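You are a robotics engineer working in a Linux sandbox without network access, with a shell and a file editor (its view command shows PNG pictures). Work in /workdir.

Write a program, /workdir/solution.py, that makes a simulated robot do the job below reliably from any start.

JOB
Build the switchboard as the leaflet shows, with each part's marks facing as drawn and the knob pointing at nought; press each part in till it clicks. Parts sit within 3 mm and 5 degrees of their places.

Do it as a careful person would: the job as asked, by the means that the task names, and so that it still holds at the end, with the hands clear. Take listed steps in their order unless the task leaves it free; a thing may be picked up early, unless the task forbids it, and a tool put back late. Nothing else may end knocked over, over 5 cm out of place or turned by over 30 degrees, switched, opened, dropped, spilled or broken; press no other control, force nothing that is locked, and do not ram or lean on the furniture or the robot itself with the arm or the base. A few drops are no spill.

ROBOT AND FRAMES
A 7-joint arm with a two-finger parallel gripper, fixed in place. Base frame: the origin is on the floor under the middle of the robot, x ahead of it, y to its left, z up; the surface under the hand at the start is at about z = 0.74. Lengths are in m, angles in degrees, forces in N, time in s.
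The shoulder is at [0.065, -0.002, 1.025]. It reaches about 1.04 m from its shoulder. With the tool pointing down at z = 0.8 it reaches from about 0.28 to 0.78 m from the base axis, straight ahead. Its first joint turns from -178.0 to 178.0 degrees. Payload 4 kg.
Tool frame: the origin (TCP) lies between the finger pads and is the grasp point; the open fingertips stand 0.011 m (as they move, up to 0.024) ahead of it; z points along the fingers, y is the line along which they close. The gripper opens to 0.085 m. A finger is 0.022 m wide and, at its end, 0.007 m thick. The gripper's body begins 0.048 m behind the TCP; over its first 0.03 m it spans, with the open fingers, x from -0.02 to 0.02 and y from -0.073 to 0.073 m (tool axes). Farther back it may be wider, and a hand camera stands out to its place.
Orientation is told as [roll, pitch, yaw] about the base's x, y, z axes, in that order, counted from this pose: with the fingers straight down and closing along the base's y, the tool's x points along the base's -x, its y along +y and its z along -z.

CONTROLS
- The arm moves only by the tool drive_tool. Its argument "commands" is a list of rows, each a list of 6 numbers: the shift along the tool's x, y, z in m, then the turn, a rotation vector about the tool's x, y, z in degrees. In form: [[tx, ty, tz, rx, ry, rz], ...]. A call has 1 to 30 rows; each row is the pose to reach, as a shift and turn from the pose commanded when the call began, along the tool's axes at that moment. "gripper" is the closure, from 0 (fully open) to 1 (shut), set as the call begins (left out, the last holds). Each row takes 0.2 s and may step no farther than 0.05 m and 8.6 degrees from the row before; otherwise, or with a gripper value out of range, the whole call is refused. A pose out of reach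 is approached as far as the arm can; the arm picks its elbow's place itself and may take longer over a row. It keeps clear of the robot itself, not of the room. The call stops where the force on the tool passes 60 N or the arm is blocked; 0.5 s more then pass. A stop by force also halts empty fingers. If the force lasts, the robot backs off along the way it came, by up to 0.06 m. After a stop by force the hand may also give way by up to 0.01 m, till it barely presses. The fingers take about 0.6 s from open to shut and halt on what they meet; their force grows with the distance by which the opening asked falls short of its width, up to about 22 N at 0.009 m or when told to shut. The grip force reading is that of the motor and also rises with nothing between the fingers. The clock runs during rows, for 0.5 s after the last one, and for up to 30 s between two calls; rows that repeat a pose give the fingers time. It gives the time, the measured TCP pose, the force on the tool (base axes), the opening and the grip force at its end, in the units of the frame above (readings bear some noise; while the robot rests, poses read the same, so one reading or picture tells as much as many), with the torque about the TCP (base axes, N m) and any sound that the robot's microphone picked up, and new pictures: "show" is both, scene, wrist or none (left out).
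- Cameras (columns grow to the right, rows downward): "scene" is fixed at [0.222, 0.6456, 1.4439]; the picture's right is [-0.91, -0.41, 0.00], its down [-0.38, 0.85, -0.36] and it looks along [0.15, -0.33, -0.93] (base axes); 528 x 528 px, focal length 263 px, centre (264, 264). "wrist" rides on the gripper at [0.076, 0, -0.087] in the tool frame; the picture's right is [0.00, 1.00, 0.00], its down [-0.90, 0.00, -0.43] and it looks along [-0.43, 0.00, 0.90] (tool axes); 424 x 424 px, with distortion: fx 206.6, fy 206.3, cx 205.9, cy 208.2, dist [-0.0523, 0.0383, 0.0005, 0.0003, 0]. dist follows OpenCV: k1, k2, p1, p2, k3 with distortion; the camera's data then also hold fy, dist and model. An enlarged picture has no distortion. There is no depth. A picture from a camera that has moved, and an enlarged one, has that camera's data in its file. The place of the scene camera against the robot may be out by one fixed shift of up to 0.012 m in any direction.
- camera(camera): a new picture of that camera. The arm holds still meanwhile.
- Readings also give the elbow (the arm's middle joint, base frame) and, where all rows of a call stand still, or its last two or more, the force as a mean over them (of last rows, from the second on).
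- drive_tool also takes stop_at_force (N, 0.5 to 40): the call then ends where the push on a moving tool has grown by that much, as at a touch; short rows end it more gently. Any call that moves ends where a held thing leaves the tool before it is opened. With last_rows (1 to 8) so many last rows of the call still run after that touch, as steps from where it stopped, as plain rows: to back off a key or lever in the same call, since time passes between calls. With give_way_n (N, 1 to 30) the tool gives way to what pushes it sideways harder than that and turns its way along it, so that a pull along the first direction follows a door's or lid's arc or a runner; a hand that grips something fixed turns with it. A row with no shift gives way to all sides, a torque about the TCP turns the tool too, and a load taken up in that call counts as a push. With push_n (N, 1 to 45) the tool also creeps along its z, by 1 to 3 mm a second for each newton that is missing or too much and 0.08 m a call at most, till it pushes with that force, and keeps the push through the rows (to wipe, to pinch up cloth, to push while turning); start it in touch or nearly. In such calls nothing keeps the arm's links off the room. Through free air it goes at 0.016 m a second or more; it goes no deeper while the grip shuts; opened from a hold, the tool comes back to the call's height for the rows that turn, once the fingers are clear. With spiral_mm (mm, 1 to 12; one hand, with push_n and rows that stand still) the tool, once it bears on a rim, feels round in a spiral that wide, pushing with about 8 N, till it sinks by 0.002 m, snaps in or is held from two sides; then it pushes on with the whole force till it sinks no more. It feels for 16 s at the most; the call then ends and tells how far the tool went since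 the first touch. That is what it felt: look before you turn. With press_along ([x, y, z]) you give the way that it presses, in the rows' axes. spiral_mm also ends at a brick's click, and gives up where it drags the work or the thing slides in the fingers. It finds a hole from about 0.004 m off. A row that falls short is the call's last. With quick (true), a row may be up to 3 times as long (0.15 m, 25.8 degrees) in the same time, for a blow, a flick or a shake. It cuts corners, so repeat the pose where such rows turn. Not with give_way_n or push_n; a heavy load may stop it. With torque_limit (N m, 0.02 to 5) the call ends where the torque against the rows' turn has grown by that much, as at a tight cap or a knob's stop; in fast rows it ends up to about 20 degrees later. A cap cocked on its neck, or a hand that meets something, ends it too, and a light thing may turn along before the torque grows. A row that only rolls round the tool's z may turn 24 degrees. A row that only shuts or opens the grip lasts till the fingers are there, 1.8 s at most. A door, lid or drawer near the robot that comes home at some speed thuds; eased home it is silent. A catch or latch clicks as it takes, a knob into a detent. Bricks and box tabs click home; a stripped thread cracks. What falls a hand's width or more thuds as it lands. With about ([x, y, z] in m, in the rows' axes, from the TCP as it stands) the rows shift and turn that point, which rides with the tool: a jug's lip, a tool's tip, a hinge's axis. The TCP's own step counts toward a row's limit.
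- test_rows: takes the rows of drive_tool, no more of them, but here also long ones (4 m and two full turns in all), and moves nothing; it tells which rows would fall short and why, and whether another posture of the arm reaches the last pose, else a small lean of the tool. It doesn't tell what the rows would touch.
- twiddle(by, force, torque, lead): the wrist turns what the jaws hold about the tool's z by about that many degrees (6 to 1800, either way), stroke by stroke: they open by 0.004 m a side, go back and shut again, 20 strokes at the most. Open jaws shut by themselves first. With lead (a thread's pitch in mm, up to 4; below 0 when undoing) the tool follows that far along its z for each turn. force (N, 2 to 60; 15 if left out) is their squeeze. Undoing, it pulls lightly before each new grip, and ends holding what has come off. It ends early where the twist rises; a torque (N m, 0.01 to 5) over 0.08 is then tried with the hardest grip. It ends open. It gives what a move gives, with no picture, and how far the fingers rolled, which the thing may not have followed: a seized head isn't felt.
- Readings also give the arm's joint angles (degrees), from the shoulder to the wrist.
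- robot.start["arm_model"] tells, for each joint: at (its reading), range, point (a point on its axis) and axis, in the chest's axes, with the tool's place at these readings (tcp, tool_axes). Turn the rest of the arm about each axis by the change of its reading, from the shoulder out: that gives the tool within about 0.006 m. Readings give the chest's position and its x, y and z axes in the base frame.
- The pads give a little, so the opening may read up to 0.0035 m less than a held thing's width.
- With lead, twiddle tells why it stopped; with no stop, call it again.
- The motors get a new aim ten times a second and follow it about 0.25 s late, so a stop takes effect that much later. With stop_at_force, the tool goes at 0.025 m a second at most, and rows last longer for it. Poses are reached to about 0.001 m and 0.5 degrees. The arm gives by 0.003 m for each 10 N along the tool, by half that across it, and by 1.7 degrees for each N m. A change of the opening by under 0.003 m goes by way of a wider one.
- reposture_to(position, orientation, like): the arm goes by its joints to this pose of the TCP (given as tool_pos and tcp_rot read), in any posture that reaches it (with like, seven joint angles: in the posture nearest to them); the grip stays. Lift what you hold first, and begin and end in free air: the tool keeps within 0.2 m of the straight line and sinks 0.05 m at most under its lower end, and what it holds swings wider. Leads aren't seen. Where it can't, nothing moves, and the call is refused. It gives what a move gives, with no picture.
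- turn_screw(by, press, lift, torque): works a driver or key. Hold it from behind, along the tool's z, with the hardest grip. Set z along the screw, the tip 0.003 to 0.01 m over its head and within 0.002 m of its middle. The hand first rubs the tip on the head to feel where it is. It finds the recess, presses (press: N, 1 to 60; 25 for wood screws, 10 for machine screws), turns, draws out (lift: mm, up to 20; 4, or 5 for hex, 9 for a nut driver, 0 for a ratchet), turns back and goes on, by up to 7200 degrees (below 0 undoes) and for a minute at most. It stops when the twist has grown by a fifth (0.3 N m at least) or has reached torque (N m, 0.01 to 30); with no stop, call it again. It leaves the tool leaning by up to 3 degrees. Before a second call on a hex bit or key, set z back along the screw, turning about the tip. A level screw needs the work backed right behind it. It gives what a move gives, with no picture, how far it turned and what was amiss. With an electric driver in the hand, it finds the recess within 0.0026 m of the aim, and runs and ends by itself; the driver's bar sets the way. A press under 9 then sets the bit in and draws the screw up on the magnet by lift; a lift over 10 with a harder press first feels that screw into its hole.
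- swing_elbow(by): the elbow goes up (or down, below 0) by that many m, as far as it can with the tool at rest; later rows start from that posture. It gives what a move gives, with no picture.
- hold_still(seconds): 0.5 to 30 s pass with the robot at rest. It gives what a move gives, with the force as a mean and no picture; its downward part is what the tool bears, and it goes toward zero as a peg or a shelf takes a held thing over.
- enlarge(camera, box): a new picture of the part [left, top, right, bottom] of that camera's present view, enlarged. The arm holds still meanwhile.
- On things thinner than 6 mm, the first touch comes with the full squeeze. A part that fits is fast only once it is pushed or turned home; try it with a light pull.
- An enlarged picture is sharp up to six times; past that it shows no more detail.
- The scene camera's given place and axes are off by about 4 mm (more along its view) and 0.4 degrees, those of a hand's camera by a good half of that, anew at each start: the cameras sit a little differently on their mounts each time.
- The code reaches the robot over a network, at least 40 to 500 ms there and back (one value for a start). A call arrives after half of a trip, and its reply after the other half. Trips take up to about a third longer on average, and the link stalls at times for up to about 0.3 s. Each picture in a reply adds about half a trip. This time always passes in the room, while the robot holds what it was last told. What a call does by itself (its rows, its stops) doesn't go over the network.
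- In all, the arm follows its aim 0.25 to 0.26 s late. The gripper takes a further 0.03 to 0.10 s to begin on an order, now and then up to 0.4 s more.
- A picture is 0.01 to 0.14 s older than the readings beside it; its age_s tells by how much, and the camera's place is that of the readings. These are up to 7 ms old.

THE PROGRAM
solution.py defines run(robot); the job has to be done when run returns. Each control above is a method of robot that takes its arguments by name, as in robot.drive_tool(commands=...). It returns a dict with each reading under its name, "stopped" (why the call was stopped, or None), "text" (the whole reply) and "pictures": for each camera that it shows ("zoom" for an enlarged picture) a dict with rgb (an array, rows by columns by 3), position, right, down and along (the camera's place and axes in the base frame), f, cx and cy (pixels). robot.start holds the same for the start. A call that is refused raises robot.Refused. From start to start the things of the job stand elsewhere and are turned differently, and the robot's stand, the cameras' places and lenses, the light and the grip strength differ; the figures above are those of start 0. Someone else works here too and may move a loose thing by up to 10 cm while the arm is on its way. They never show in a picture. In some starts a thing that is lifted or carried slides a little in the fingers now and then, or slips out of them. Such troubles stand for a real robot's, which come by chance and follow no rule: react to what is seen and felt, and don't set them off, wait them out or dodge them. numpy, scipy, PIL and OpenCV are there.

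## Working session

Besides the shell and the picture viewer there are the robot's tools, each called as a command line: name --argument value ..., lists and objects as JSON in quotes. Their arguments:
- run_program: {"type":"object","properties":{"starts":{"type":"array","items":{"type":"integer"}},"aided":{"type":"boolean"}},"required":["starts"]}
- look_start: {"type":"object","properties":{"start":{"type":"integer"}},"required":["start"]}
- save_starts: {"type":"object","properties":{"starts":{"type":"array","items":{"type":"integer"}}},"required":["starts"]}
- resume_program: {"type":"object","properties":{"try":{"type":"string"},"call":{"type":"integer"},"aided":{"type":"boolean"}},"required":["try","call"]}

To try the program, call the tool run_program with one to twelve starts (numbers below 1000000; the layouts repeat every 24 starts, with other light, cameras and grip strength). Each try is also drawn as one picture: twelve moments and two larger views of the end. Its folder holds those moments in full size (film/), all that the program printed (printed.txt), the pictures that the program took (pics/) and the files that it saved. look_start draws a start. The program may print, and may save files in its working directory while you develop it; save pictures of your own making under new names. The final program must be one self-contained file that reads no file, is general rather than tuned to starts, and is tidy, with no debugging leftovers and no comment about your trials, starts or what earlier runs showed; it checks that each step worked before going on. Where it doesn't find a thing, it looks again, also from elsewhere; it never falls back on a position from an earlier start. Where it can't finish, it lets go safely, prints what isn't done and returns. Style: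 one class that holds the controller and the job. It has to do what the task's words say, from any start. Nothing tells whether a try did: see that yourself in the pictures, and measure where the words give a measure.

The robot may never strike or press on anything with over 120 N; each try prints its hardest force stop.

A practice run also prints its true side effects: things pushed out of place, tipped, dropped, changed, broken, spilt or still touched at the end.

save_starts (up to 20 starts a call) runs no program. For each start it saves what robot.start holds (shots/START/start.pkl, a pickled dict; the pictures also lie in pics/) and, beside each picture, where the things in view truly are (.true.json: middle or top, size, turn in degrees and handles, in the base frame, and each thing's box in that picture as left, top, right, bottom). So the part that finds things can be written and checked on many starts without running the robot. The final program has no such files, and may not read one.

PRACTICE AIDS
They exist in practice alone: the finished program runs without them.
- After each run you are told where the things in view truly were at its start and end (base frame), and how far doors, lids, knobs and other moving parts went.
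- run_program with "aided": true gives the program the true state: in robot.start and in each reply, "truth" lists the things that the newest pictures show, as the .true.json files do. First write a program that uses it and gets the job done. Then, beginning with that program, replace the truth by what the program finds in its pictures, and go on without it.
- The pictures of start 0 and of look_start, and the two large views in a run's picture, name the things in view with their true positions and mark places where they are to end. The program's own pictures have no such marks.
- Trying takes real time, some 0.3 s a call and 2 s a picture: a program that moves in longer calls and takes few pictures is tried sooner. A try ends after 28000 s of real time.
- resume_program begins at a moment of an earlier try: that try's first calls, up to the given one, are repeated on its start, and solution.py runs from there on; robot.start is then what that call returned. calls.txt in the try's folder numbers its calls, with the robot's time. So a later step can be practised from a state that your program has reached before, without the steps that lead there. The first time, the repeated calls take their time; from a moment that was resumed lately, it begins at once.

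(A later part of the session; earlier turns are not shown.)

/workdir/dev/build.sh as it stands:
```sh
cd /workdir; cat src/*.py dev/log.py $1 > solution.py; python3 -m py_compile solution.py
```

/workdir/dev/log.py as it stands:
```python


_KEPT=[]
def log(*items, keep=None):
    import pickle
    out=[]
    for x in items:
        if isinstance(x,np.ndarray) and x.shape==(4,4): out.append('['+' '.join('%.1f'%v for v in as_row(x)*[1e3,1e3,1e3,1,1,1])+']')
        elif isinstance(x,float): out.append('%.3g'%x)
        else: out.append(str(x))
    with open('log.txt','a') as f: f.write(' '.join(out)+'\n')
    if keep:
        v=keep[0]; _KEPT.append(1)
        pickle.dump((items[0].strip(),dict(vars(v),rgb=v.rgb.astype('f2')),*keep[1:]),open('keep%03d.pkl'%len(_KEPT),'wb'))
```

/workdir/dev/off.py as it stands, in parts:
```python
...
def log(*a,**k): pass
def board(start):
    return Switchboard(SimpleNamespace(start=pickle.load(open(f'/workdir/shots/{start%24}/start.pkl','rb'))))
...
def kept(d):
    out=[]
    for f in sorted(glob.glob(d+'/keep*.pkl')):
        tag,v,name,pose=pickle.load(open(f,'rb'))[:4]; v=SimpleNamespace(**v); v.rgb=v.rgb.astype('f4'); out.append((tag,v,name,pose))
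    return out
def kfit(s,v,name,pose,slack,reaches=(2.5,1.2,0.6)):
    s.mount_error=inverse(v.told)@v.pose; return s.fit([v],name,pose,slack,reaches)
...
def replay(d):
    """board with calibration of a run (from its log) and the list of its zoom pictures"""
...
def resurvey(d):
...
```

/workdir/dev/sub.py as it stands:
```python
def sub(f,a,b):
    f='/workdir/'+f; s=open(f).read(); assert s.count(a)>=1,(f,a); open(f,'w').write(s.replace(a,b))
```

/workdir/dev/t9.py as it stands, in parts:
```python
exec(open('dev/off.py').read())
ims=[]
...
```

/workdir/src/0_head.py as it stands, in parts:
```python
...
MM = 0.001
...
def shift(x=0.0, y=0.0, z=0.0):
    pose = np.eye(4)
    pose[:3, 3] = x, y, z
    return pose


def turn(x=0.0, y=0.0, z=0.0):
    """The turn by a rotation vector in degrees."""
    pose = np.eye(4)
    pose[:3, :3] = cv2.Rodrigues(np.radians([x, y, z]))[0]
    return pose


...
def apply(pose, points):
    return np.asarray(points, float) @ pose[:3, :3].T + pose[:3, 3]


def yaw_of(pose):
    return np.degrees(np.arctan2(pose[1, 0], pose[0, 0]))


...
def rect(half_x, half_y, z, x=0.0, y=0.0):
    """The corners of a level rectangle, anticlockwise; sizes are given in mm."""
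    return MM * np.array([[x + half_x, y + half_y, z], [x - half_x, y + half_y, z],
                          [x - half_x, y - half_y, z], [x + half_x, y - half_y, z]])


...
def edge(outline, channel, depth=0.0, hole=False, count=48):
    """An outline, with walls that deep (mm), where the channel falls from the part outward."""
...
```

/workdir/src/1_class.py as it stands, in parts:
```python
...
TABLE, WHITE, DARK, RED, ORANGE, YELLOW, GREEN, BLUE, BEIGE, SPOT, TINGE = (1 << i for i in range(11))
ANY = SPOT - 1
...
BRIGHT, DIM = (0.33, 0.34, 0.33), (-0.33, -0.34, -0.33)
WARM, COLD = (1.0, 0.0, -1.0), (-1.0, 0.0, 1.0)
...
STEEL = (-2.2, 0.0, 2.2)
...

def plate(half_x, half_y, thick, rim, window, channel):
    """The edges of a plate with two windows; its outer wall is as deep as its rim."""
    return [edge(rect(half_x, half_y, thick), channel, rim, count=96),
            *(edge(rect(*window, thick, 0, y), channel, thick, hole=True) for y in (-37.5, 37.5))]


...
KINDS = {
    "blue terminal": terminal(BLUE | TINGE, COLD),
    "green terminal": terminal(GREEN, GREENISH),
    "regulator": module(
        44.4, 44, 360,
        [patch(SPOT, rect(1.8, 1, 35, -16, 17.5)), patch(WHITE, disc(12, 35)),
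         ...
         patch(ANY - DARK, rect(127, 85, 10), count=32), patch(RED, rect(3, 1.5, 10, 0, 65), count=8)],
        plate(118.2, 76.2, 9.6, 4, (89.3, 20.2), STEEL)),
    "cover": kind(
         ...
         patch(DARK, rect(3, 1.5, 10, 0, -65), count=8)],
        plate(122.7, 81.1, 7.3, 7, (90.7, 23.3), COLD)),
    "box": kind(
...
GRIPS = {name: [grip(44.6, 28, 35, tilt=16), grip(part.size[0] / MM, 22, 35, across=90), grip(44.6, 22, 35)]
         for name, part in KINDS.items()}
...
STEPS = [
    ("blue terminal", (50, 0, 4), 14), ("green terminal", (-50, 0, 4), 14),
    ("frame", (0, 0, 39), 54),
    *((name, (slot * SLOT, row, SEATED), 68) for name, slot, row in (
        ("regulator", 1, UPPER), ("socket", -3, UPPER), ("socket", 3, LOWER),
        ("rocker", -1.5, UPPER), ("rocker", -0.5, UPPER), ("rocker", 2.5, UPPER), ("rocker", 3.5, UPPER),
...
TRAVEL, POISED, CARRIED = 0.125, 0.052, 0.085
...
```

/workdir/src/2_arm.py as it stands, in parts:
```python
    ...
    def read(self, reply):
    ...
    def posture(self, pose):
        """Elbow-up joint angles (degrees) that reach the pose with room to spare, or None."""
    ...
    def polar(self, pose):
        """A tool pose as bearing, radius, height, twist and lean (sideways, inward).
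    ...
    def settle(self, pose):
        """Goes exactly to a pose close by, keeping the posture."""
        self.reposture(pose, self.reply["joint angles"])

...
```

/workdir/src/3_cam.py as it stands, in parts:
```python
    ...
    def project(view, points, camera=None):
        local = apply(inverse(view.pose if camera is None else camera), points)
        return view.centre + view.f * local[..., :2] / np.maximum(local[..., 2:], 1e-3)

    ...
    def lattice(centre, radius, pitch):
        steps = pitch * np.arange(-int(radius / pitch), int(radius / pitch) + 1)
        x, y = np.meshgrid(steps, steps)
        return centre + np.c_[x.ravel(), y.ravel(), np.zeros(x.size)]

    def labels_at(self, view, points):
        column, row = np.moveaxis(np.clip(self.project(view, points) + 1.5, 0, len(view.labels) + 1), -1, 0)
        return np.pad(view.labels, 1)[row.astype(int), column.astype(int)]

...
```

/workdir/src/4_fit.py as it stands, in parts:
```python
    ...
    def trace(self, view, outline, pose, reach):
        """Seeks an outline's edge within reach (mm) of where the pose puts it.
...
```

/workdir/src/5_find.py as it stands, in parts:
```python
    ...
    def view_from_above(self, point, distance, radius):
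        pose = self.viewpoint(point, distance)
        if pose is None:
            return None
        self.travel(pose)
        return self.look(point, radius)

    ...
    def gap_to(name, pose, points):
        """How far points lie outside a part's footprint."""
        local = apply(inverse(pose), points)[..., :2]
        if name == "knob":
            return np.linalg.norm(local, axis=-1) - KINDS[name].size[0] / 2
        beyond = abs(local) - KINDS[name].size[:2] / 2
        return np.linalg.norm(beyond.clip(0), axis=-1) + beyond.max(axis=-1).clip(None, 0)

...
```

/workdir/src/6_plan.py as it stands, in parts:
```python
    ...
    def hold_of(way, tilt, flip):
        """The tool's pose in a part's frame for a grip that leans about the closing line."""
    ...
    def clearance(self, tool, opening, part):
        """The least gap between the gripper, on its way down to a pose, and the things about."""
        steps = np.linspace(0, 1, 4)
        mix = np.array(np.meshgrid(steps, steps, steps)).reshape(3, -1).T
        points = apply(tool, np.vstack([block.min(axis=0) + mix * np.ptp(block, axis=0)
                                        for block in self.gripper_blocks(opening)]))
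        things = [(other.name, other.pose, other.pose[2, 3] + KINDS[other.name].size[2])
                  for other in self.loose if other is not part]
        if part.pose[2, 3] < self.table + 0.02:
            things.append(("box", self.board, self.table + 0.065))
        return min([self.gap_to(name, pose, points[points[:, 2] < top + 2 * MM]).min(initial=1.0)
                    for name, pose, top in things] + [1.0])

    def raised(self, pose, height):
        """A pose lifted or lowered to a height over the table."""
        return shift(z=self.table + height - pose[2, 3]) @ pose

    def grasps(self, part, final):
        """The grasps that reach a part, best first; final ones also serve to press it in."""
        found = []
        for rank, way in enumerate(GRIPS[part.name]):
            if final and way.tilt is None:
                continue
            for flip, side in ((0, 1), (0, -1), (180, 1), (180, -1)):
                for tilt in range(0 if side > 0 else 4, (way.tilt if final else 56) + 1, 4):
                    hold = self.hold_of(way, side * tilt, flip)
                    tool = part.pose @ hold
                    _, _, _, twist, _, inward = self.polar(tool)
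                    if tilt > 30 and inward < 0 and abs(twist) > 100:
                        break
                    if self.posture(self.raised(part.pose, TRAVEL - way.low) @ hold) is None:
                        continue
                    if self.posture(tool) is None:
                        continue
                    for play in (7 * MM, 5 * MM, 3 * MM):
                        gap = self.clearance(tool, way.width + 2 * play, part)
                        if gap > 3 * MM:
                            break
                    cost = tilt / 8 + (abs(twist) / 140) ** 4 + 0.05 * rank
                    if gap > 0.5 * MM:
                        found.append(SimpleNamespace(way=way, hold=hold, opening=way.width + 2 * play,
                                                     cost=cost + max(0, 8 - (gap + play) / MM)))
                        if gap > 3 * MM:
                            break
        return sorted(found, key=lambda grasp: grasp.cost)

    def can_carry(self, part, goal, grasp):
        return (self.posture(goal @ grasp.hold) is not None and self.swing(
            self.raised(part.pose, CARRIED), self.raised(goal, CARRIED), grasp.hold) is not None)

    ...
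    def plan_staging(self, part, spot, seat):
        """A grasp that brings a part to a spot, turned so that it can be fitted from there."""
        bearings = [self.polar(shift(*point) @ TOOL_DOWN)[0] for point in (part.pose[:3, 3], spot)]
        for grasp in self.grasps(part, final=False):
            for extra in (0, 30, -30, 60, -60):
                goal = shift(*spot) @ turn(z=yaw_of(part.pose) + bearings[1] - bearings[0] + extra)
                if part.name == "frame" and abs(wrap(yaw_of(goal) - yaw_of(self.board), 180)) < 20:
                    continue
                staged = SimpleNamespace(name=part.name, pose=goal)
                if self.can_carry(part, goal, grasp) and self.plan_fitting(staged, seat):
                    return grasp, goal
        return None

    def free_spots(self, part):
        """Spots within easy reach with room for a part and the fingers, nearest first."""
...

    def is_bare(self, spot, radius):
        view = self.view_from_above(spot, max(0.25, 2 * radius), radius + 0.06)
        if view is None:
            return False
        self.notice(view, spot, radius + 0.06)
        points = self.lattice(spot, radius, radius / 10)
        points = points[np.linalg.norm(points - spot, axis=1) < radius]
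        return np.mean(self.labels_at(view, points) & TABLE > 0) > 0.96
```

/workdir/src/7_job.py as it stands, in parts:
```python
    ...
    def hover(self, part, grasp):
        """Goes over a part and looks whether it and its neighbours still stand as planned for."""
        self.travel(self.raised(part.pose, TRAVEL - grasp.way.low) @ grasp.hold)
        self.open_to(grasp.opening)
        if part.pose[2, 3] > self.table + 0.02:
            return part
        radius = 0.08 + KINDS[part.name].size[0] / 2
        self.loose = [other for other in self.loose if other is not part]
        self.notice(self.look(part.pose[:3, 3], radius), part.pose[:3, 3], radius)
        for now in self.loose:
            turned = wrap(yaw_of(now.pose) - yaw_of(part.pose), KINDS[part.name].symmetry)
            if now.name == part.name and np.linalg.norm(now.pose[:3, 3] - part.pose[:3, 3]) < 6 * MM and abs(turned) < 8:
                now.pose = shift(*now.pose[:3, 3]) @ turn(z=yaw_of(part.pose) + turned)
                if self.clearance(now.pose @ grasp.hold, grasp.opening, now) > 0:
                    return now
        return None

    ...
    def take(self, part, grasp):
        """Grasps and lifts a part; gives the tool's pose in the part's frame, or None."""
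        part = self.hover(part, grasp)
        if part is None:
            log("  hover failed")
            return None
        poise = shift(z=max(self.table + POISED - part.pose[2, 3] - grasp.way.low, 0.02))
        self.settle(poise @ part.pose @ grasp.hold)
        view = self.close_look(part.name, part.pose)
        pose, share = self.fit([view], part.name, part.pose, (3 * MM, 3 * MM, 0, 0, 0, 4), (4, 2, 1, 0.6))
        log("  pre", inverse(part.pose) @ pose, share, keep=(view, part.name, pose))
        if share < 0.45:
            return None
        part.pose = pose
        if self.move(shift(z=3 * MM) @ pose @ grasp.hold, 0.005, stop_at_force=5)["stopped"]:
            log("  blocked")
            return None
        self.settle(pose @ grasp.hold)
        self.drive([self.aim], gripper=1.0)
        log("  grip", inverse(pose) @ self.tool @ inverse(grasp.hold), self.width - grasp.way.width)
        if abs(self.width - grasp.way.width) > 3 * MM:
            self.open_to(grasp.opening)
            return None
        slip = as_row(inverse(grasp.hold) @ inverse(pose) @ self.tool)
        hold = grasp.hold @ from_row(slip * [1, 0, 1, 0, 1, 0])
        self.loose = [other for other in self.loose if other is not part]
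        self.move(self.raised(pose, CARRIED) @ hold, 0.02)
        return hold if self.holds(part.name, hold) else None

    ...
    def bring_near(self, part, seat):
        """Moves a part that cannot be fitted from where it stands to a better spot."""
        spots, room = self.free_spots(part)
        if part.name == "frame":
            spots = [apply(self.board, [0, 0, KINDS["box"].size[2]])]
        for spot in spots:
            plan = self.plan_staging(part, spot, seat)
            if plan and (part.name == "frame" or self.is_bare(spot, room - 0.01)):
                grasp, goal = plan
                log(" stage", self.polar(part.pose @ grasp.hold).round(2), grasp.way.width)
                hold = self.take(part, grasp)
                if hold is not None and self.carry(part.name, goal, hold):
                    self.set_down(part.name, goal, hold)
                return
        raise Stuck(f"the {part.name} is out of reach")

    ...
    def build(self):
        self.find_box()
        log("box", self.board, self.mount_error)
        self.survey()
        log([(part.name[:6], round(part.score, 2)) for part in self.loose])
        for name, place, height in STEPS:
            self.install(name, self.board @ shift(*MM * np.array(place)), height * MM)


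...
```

View /workdir/dev/a.png

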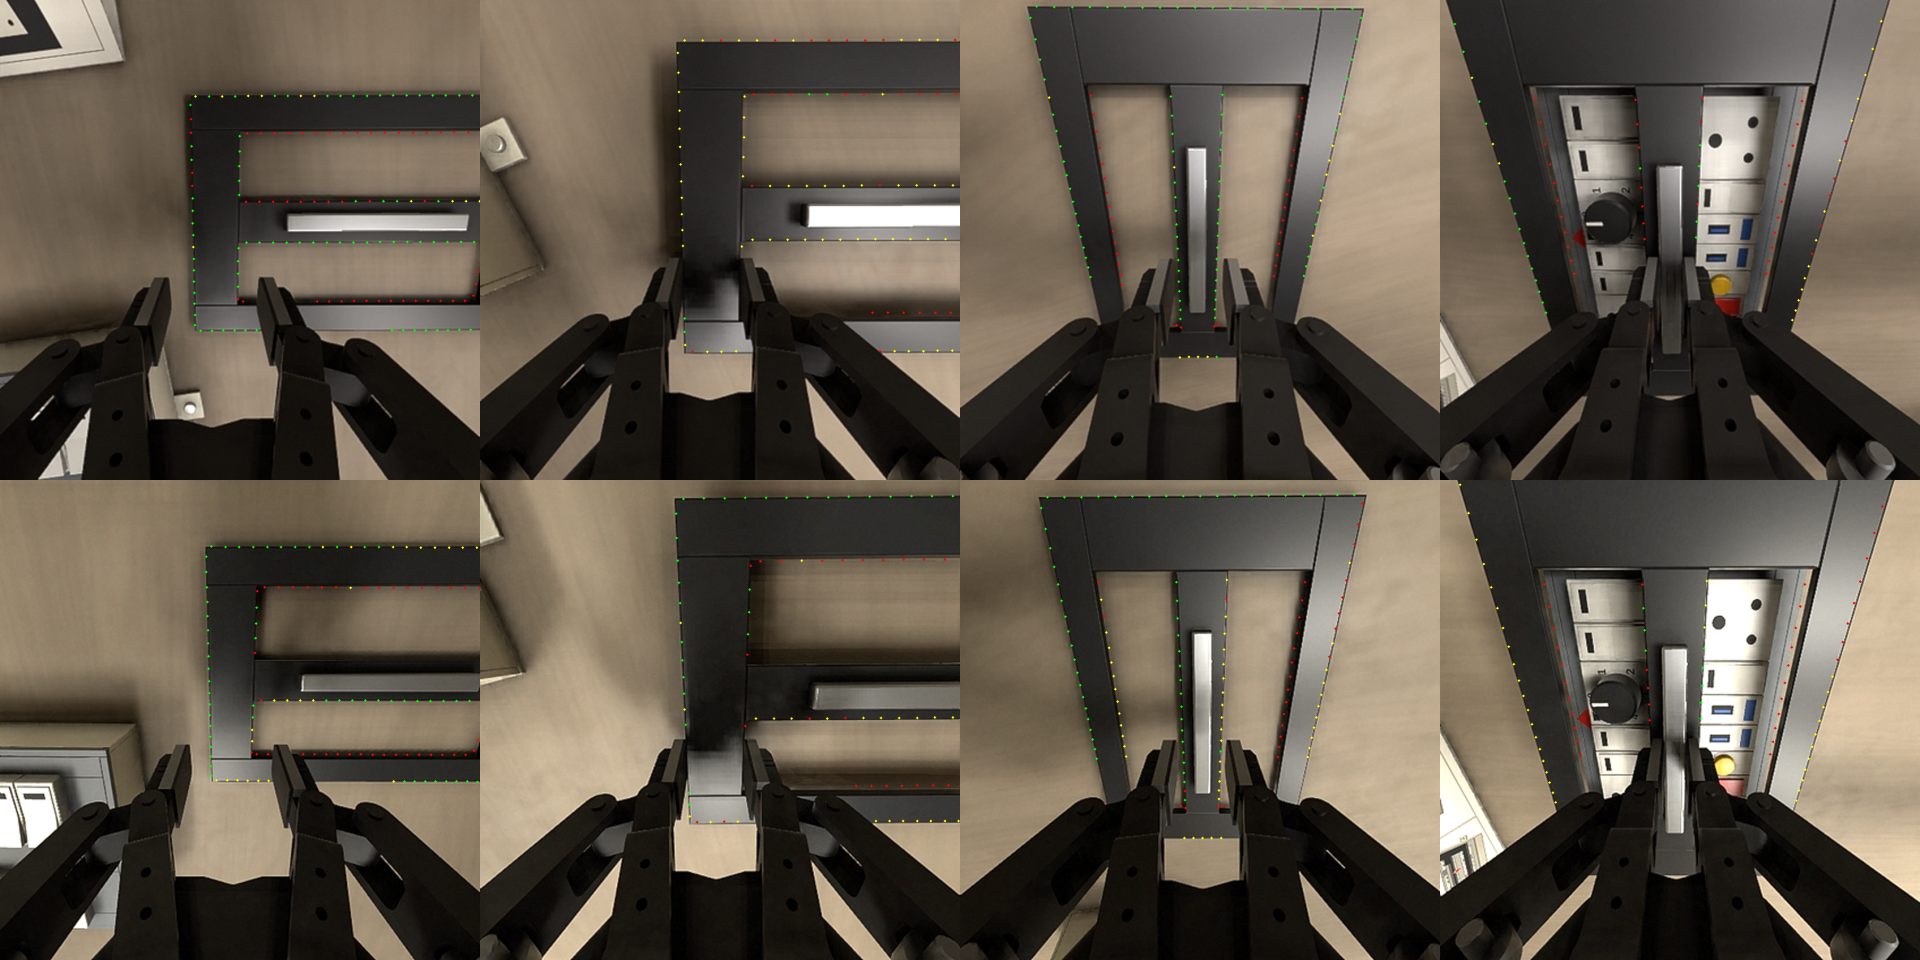

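```bash
cd /workdir && cat > dev/t.py <<'E'
exec(open('dev/off.py').read())
V=[]
for d in ('runs/020_start24','runs/020_start31'):
    s,_=replay(d)
    V+=[(v,pose) for tag,v,name,pose in kept(d) if name=='cover']
def setk(hx,hy,top,rim,wx,wy,wd,gx,gy,gz,ch=COLD):
    KINDS['cover'].edges=[edge(rect(hx,hy,top),ch,rim,count=96),*(edge(rect(wx,wy,top,0,y),ch,wd,hole=True) for y in (-37.5,37.5)),edge(rect(gx,gy,gz),BRIGHT,0,count=48)]
def score(p,ch=COLD,refit=False):
    setk(*p,ch=ch); tot=[]
    for i,(v,pose) in enumerate(V):
        if refit:
            pose,q=kfit(s,v,'cover',pose,(.002,.002,0.001*(i%2),0,0,1)); V[i]=(v,pose)
        row=[]
        for o in KINDS['cover'].edges:
            P,px,n,f=s.trace(v,o,pose,1.2); r=abs(((s.project(v,apply(pose,P))-px)*n).sum(1)); row.append(np.sum(f*np.exp(-(r/0.5)**2))/max(len(P),8))
        tot.append(row)
    return np.array(tot)
p=np.array([122.7,81.1,7.3,7,90.7,23.3,2.0,60,6,17])
for it in range(3):
    print(p, score(p,refit=True).mean(0).round(2))
    for k in range(10):
        c=[p+np.eye(10)[k]*d for d in ((-2,-1,-.5,0,.5,1,2) if k in (3,6,7,9) else (-.8,-.4,-.2,0,.2,.4,.8))]; c=[x for x in c if x[k]>=0]
        p=max(c,key=lambda x:score(x).sum())
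print(p); print(score(p,refit=True).round(2))
for ch in (DIM,STEEL,(-1.5,0,1.0)): print(ch,score(p,ch).mean(0).round(2))
E
python3 dev/t.py
```

```text
[122.7  81.1   7.3   7.   90.7  23.3   2.   60.    6.   17. ] [0.82 0.51 0.7  0.53]
[122.7  81.3   7.1   5.   90.7  23.1   1.   59.5   5.8  17. ] [0.83 0.58 0.75 0.62]
[122.7  81.5   6.9   3.   90.7  23.1   1.   59.5   5.8  17. ] [0.87 0.57 0.77 0.62]
[122.7  81.5   6.9   1.   90.5  23.1   1.   59.5   5.8  17. ]
[[0.85 0.49 0.92 0.39]
 [0.91 0.89 0.88 0.05]
 [0.85 0.86 0.85 0.68]
 [0.97 0.05 0.23 0.78]
 [0.82 0.69 0.87 0.83]
 [0.96 0.71 0.91 0.84]
 [0.65 0.74 0.87 0.61]
 [0.92 0.21 0.65 0.72]]
(-0.33, -0.34, -0.33) [0.57 0.22 0.66 0.61]
(-2.2, 0.0, 2.2) [0.87 0.74 0.82 0.61]
(-1.5, 0, 1.0) [0.67 0.37 0.76 0.61]
```

```bash
cd /workdir && cat > dev/p.py <<'E'
exec(open('dev/sub.py').read())
sub('src/1_class.py',"        plate(122.7, 81.1, 7.3, 7, (90.7, 23.3), COLD)),","        [*plate(122.7, 81.4, 7, 1.5, (90.6, 23.1), 1.2), edge(rect(59.5, 5.8, 17), BRIGHT)]),")
sub('src/1_class.py',"plate(118.2, 76.2, 9.6, 4, (89.3, 20.2), STEEL)","plate(118.2, 76.2, 9.6, 4, (89.3, 20.2), 9.6)")
sub('src/1_class.py','''def plate(half_x, half_y, thick, rim, window, channel):
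    """The edges of a plate with two windows; its outer wall is as deep as its rim."""
    return [edge(rect(half_x, half_y, thick), channel, rim, count=96),
            *(edge(rect(*window, thick, 0, y), channel, thick, hole=True) for y in (-37.5, 37.5))]''',
'''def plate(half_x, half_y, top, rim, window, wall):
    """The edges of a plate with a rim that deep and two windows with walls that deep."""
    return [edge(rect(half_x, half_y, top), STEEL, rim, count=96),
            *(edge(rect(*window, top, 0, y), STEEL, wall, hole=True) for y in (-37.5, 37.5))]''')
s=open('src/6_plan.py').read()
a=s.index("    def grasps("); b=s.index("    def can_carry(")
s=s[:a]+'''    def grasps(self, part, final, skew=0):
        """The grasps that reach a part, best first; final ones also serve to press it in.

        With a skew the fingers come down askew of a slim part and turn it as they shut.
        """
        found = []
        stance = part.pose @ turn(z=skew)
        for rank, way in enumerate(GRIPS[part.name]):
            if (final and way.tilt is None) or (skew and way.width > 22 * MM):
                continue
            span = (way.width + 22 * MM * np.sin(np.radians(abs(skew)))) / np.cos(np.radians(skew))
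            for flip, side in ((0, 1), (0, -1), (180, 1), (180, -1)):
                for tilt in range(0 if side > 0 else 4, (way.tilt if final else 56) + 1, 4):
                    hold = self.hold_of(way, side * tilt, flip)
                    tool = stance @ hold
                    _, _, _, twist, _, inward = self.polar(tool)
                    if tilt > 30 and inward < 0 and abs(twist) > 100:
                        break
                    if self.posture(tool) is None or self.posture(self.raised(stance, TRAVEL - way.low) @ hold) is None:
                        continue
                    for play in (7 * MM, 5 * MM, 3 * MM):
                        gap = self.clearance(tool, span + 2 * play, part)
                        if gap > 3 * MM:
                            break
                    cost = tilt / 8 + (abs(twist) / 140) ** 4 + 0.05 * rank + max(0, 8 - (gap + play) / MM)
                    if gap > 0.5 * MM:
                        found.append(SimpleNamespace(way=way, hold=hold, skew=turn(z=skew), cost=cost,
                                                     opening=span + 2 * play))
                    if gap > 3 * MM:
                        break
        return sorted(found, key=lambda grasp: grasp.cost)

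'''+s[b:]
s=s.replace("self.raised(part.pose, CARRIED), self.raised(goal, CARRIED), grasp.hold)","self.raised(part.pose @ grasp.skew, CARRIED), self.raised(goal, CARRIED), grasp.hold)")
s=s.replace("        for grasp in self.grasps(part, final=False):\n","        for grasp in (grasp for skew in (0, 20, -20, 35, -35) for grasp in self.grasps(part, False, skew)):\n")
a=s.index("    def is_bare(")
s=s[:a]+'''    def is_bare(self, part, goal):
        """Looks whether the table is bare where a part is to be set down."""
        radius = KINDS[part.name].size.max() / 2 + 0.04
        view = self.view_from_above(goal[:3, 3], max(0.25, 2 * radius), radius + 0.04)
        if view is None:
            return False
        points = self.lattice(goal[:3, 3], radius, radius / 12)
        points = points[(self.gap_to(part.name, goal, points) < 0.02) & (self.gap_to(part.name, part.pose, points) > 0.02)]
        labels = self.labels_at(view, points)
        return np.count_nonzero(labels & ANY & ~TABLE) < 0.04 * np.count_nonzero(labels)
'''
s=s.replace('''        if part.pose[2, 3] < self.table + 0.02:
            things.append(("box", self.board, self.table + 0.065))
''','''        if part.pose[2, 3] < self.table + 0.02:
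            things += [("box", self.board, self.table + 0.06), *(
                ("knob", self.board @ shift(x), self.table + 0.008) for x in (-0.127, 0.127))]
''')
open('src/6_plan.py','w').write(s)
sub('src/7_job.py',"self.is_bare(spot, room - 0.01)","self.is_bare(part, plan[1])")
sub('src/7_job.py',"self.raised(part.pose, TRAVEL - grasp.way.low) @ grasp.hold)","self.raised(part.pose, TRAVEL - grasp.way.low) @ grasp.skew @ grasp.hold)")
sub('src/7_job.py',"self.clearance(now.pose @ grasp.hold,","self.clearance(now.pose @ grasp.skew @ grasp.hold,")
sub('src/7_job.py',"self.settle(poise @ part.pose @ grasp.hold)","self.settle(poise @ part.pose @ grasp.skew @ grasp.hold)")
sub('src/7_job.py',"        part.pose = pose\n","        part.pose, pose = pose, pose @ grasp.skew\n")
sub('src/7_job.py',"        log([(part.name[:6], round(part.score, 2)) for part in self.loose])","        log([(part.name[:6], round(part.score, 2)) for part in self.loose], state=self)")
sub('dev/log.py',"def log(*items, keep=None):\n    import pickle","def log(*items, keep=None, state=None):\n    import pickle\n    if state: pickle.dump({k:getattr(state,k) for k in ('loose','board','table','mount_error','table_colour')},open('state.pkl','wb'))")
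E
python3 dev/p.py && sh dev/build.sh && cat > dev/t.py <<'E'
exec(open('dev/off.py').read())
for d,name in (('runs/020_start27','blue terminal'),):
    s=resurvey(d)
    part=max([p for p in s.loose if p.name==name],key=lambda p:p.score)
    spots,room=s.free_spots(part)
    seat=s.board@shift(*MM*np.array([st for st in STEPS if st[0]==name][0][1]))
    g,goal=s.plan_staging(part,spots[0],seat); print(g.opening,yaw_of(g.skew),s.polar(part.pose@g.skew@g.hold).round(2))
E
python3 dev/t.py
```

```text
0.03690583396851922 20.0 [-25.22   0.73   0.77 -58.62 -10.25  -6.25]
```

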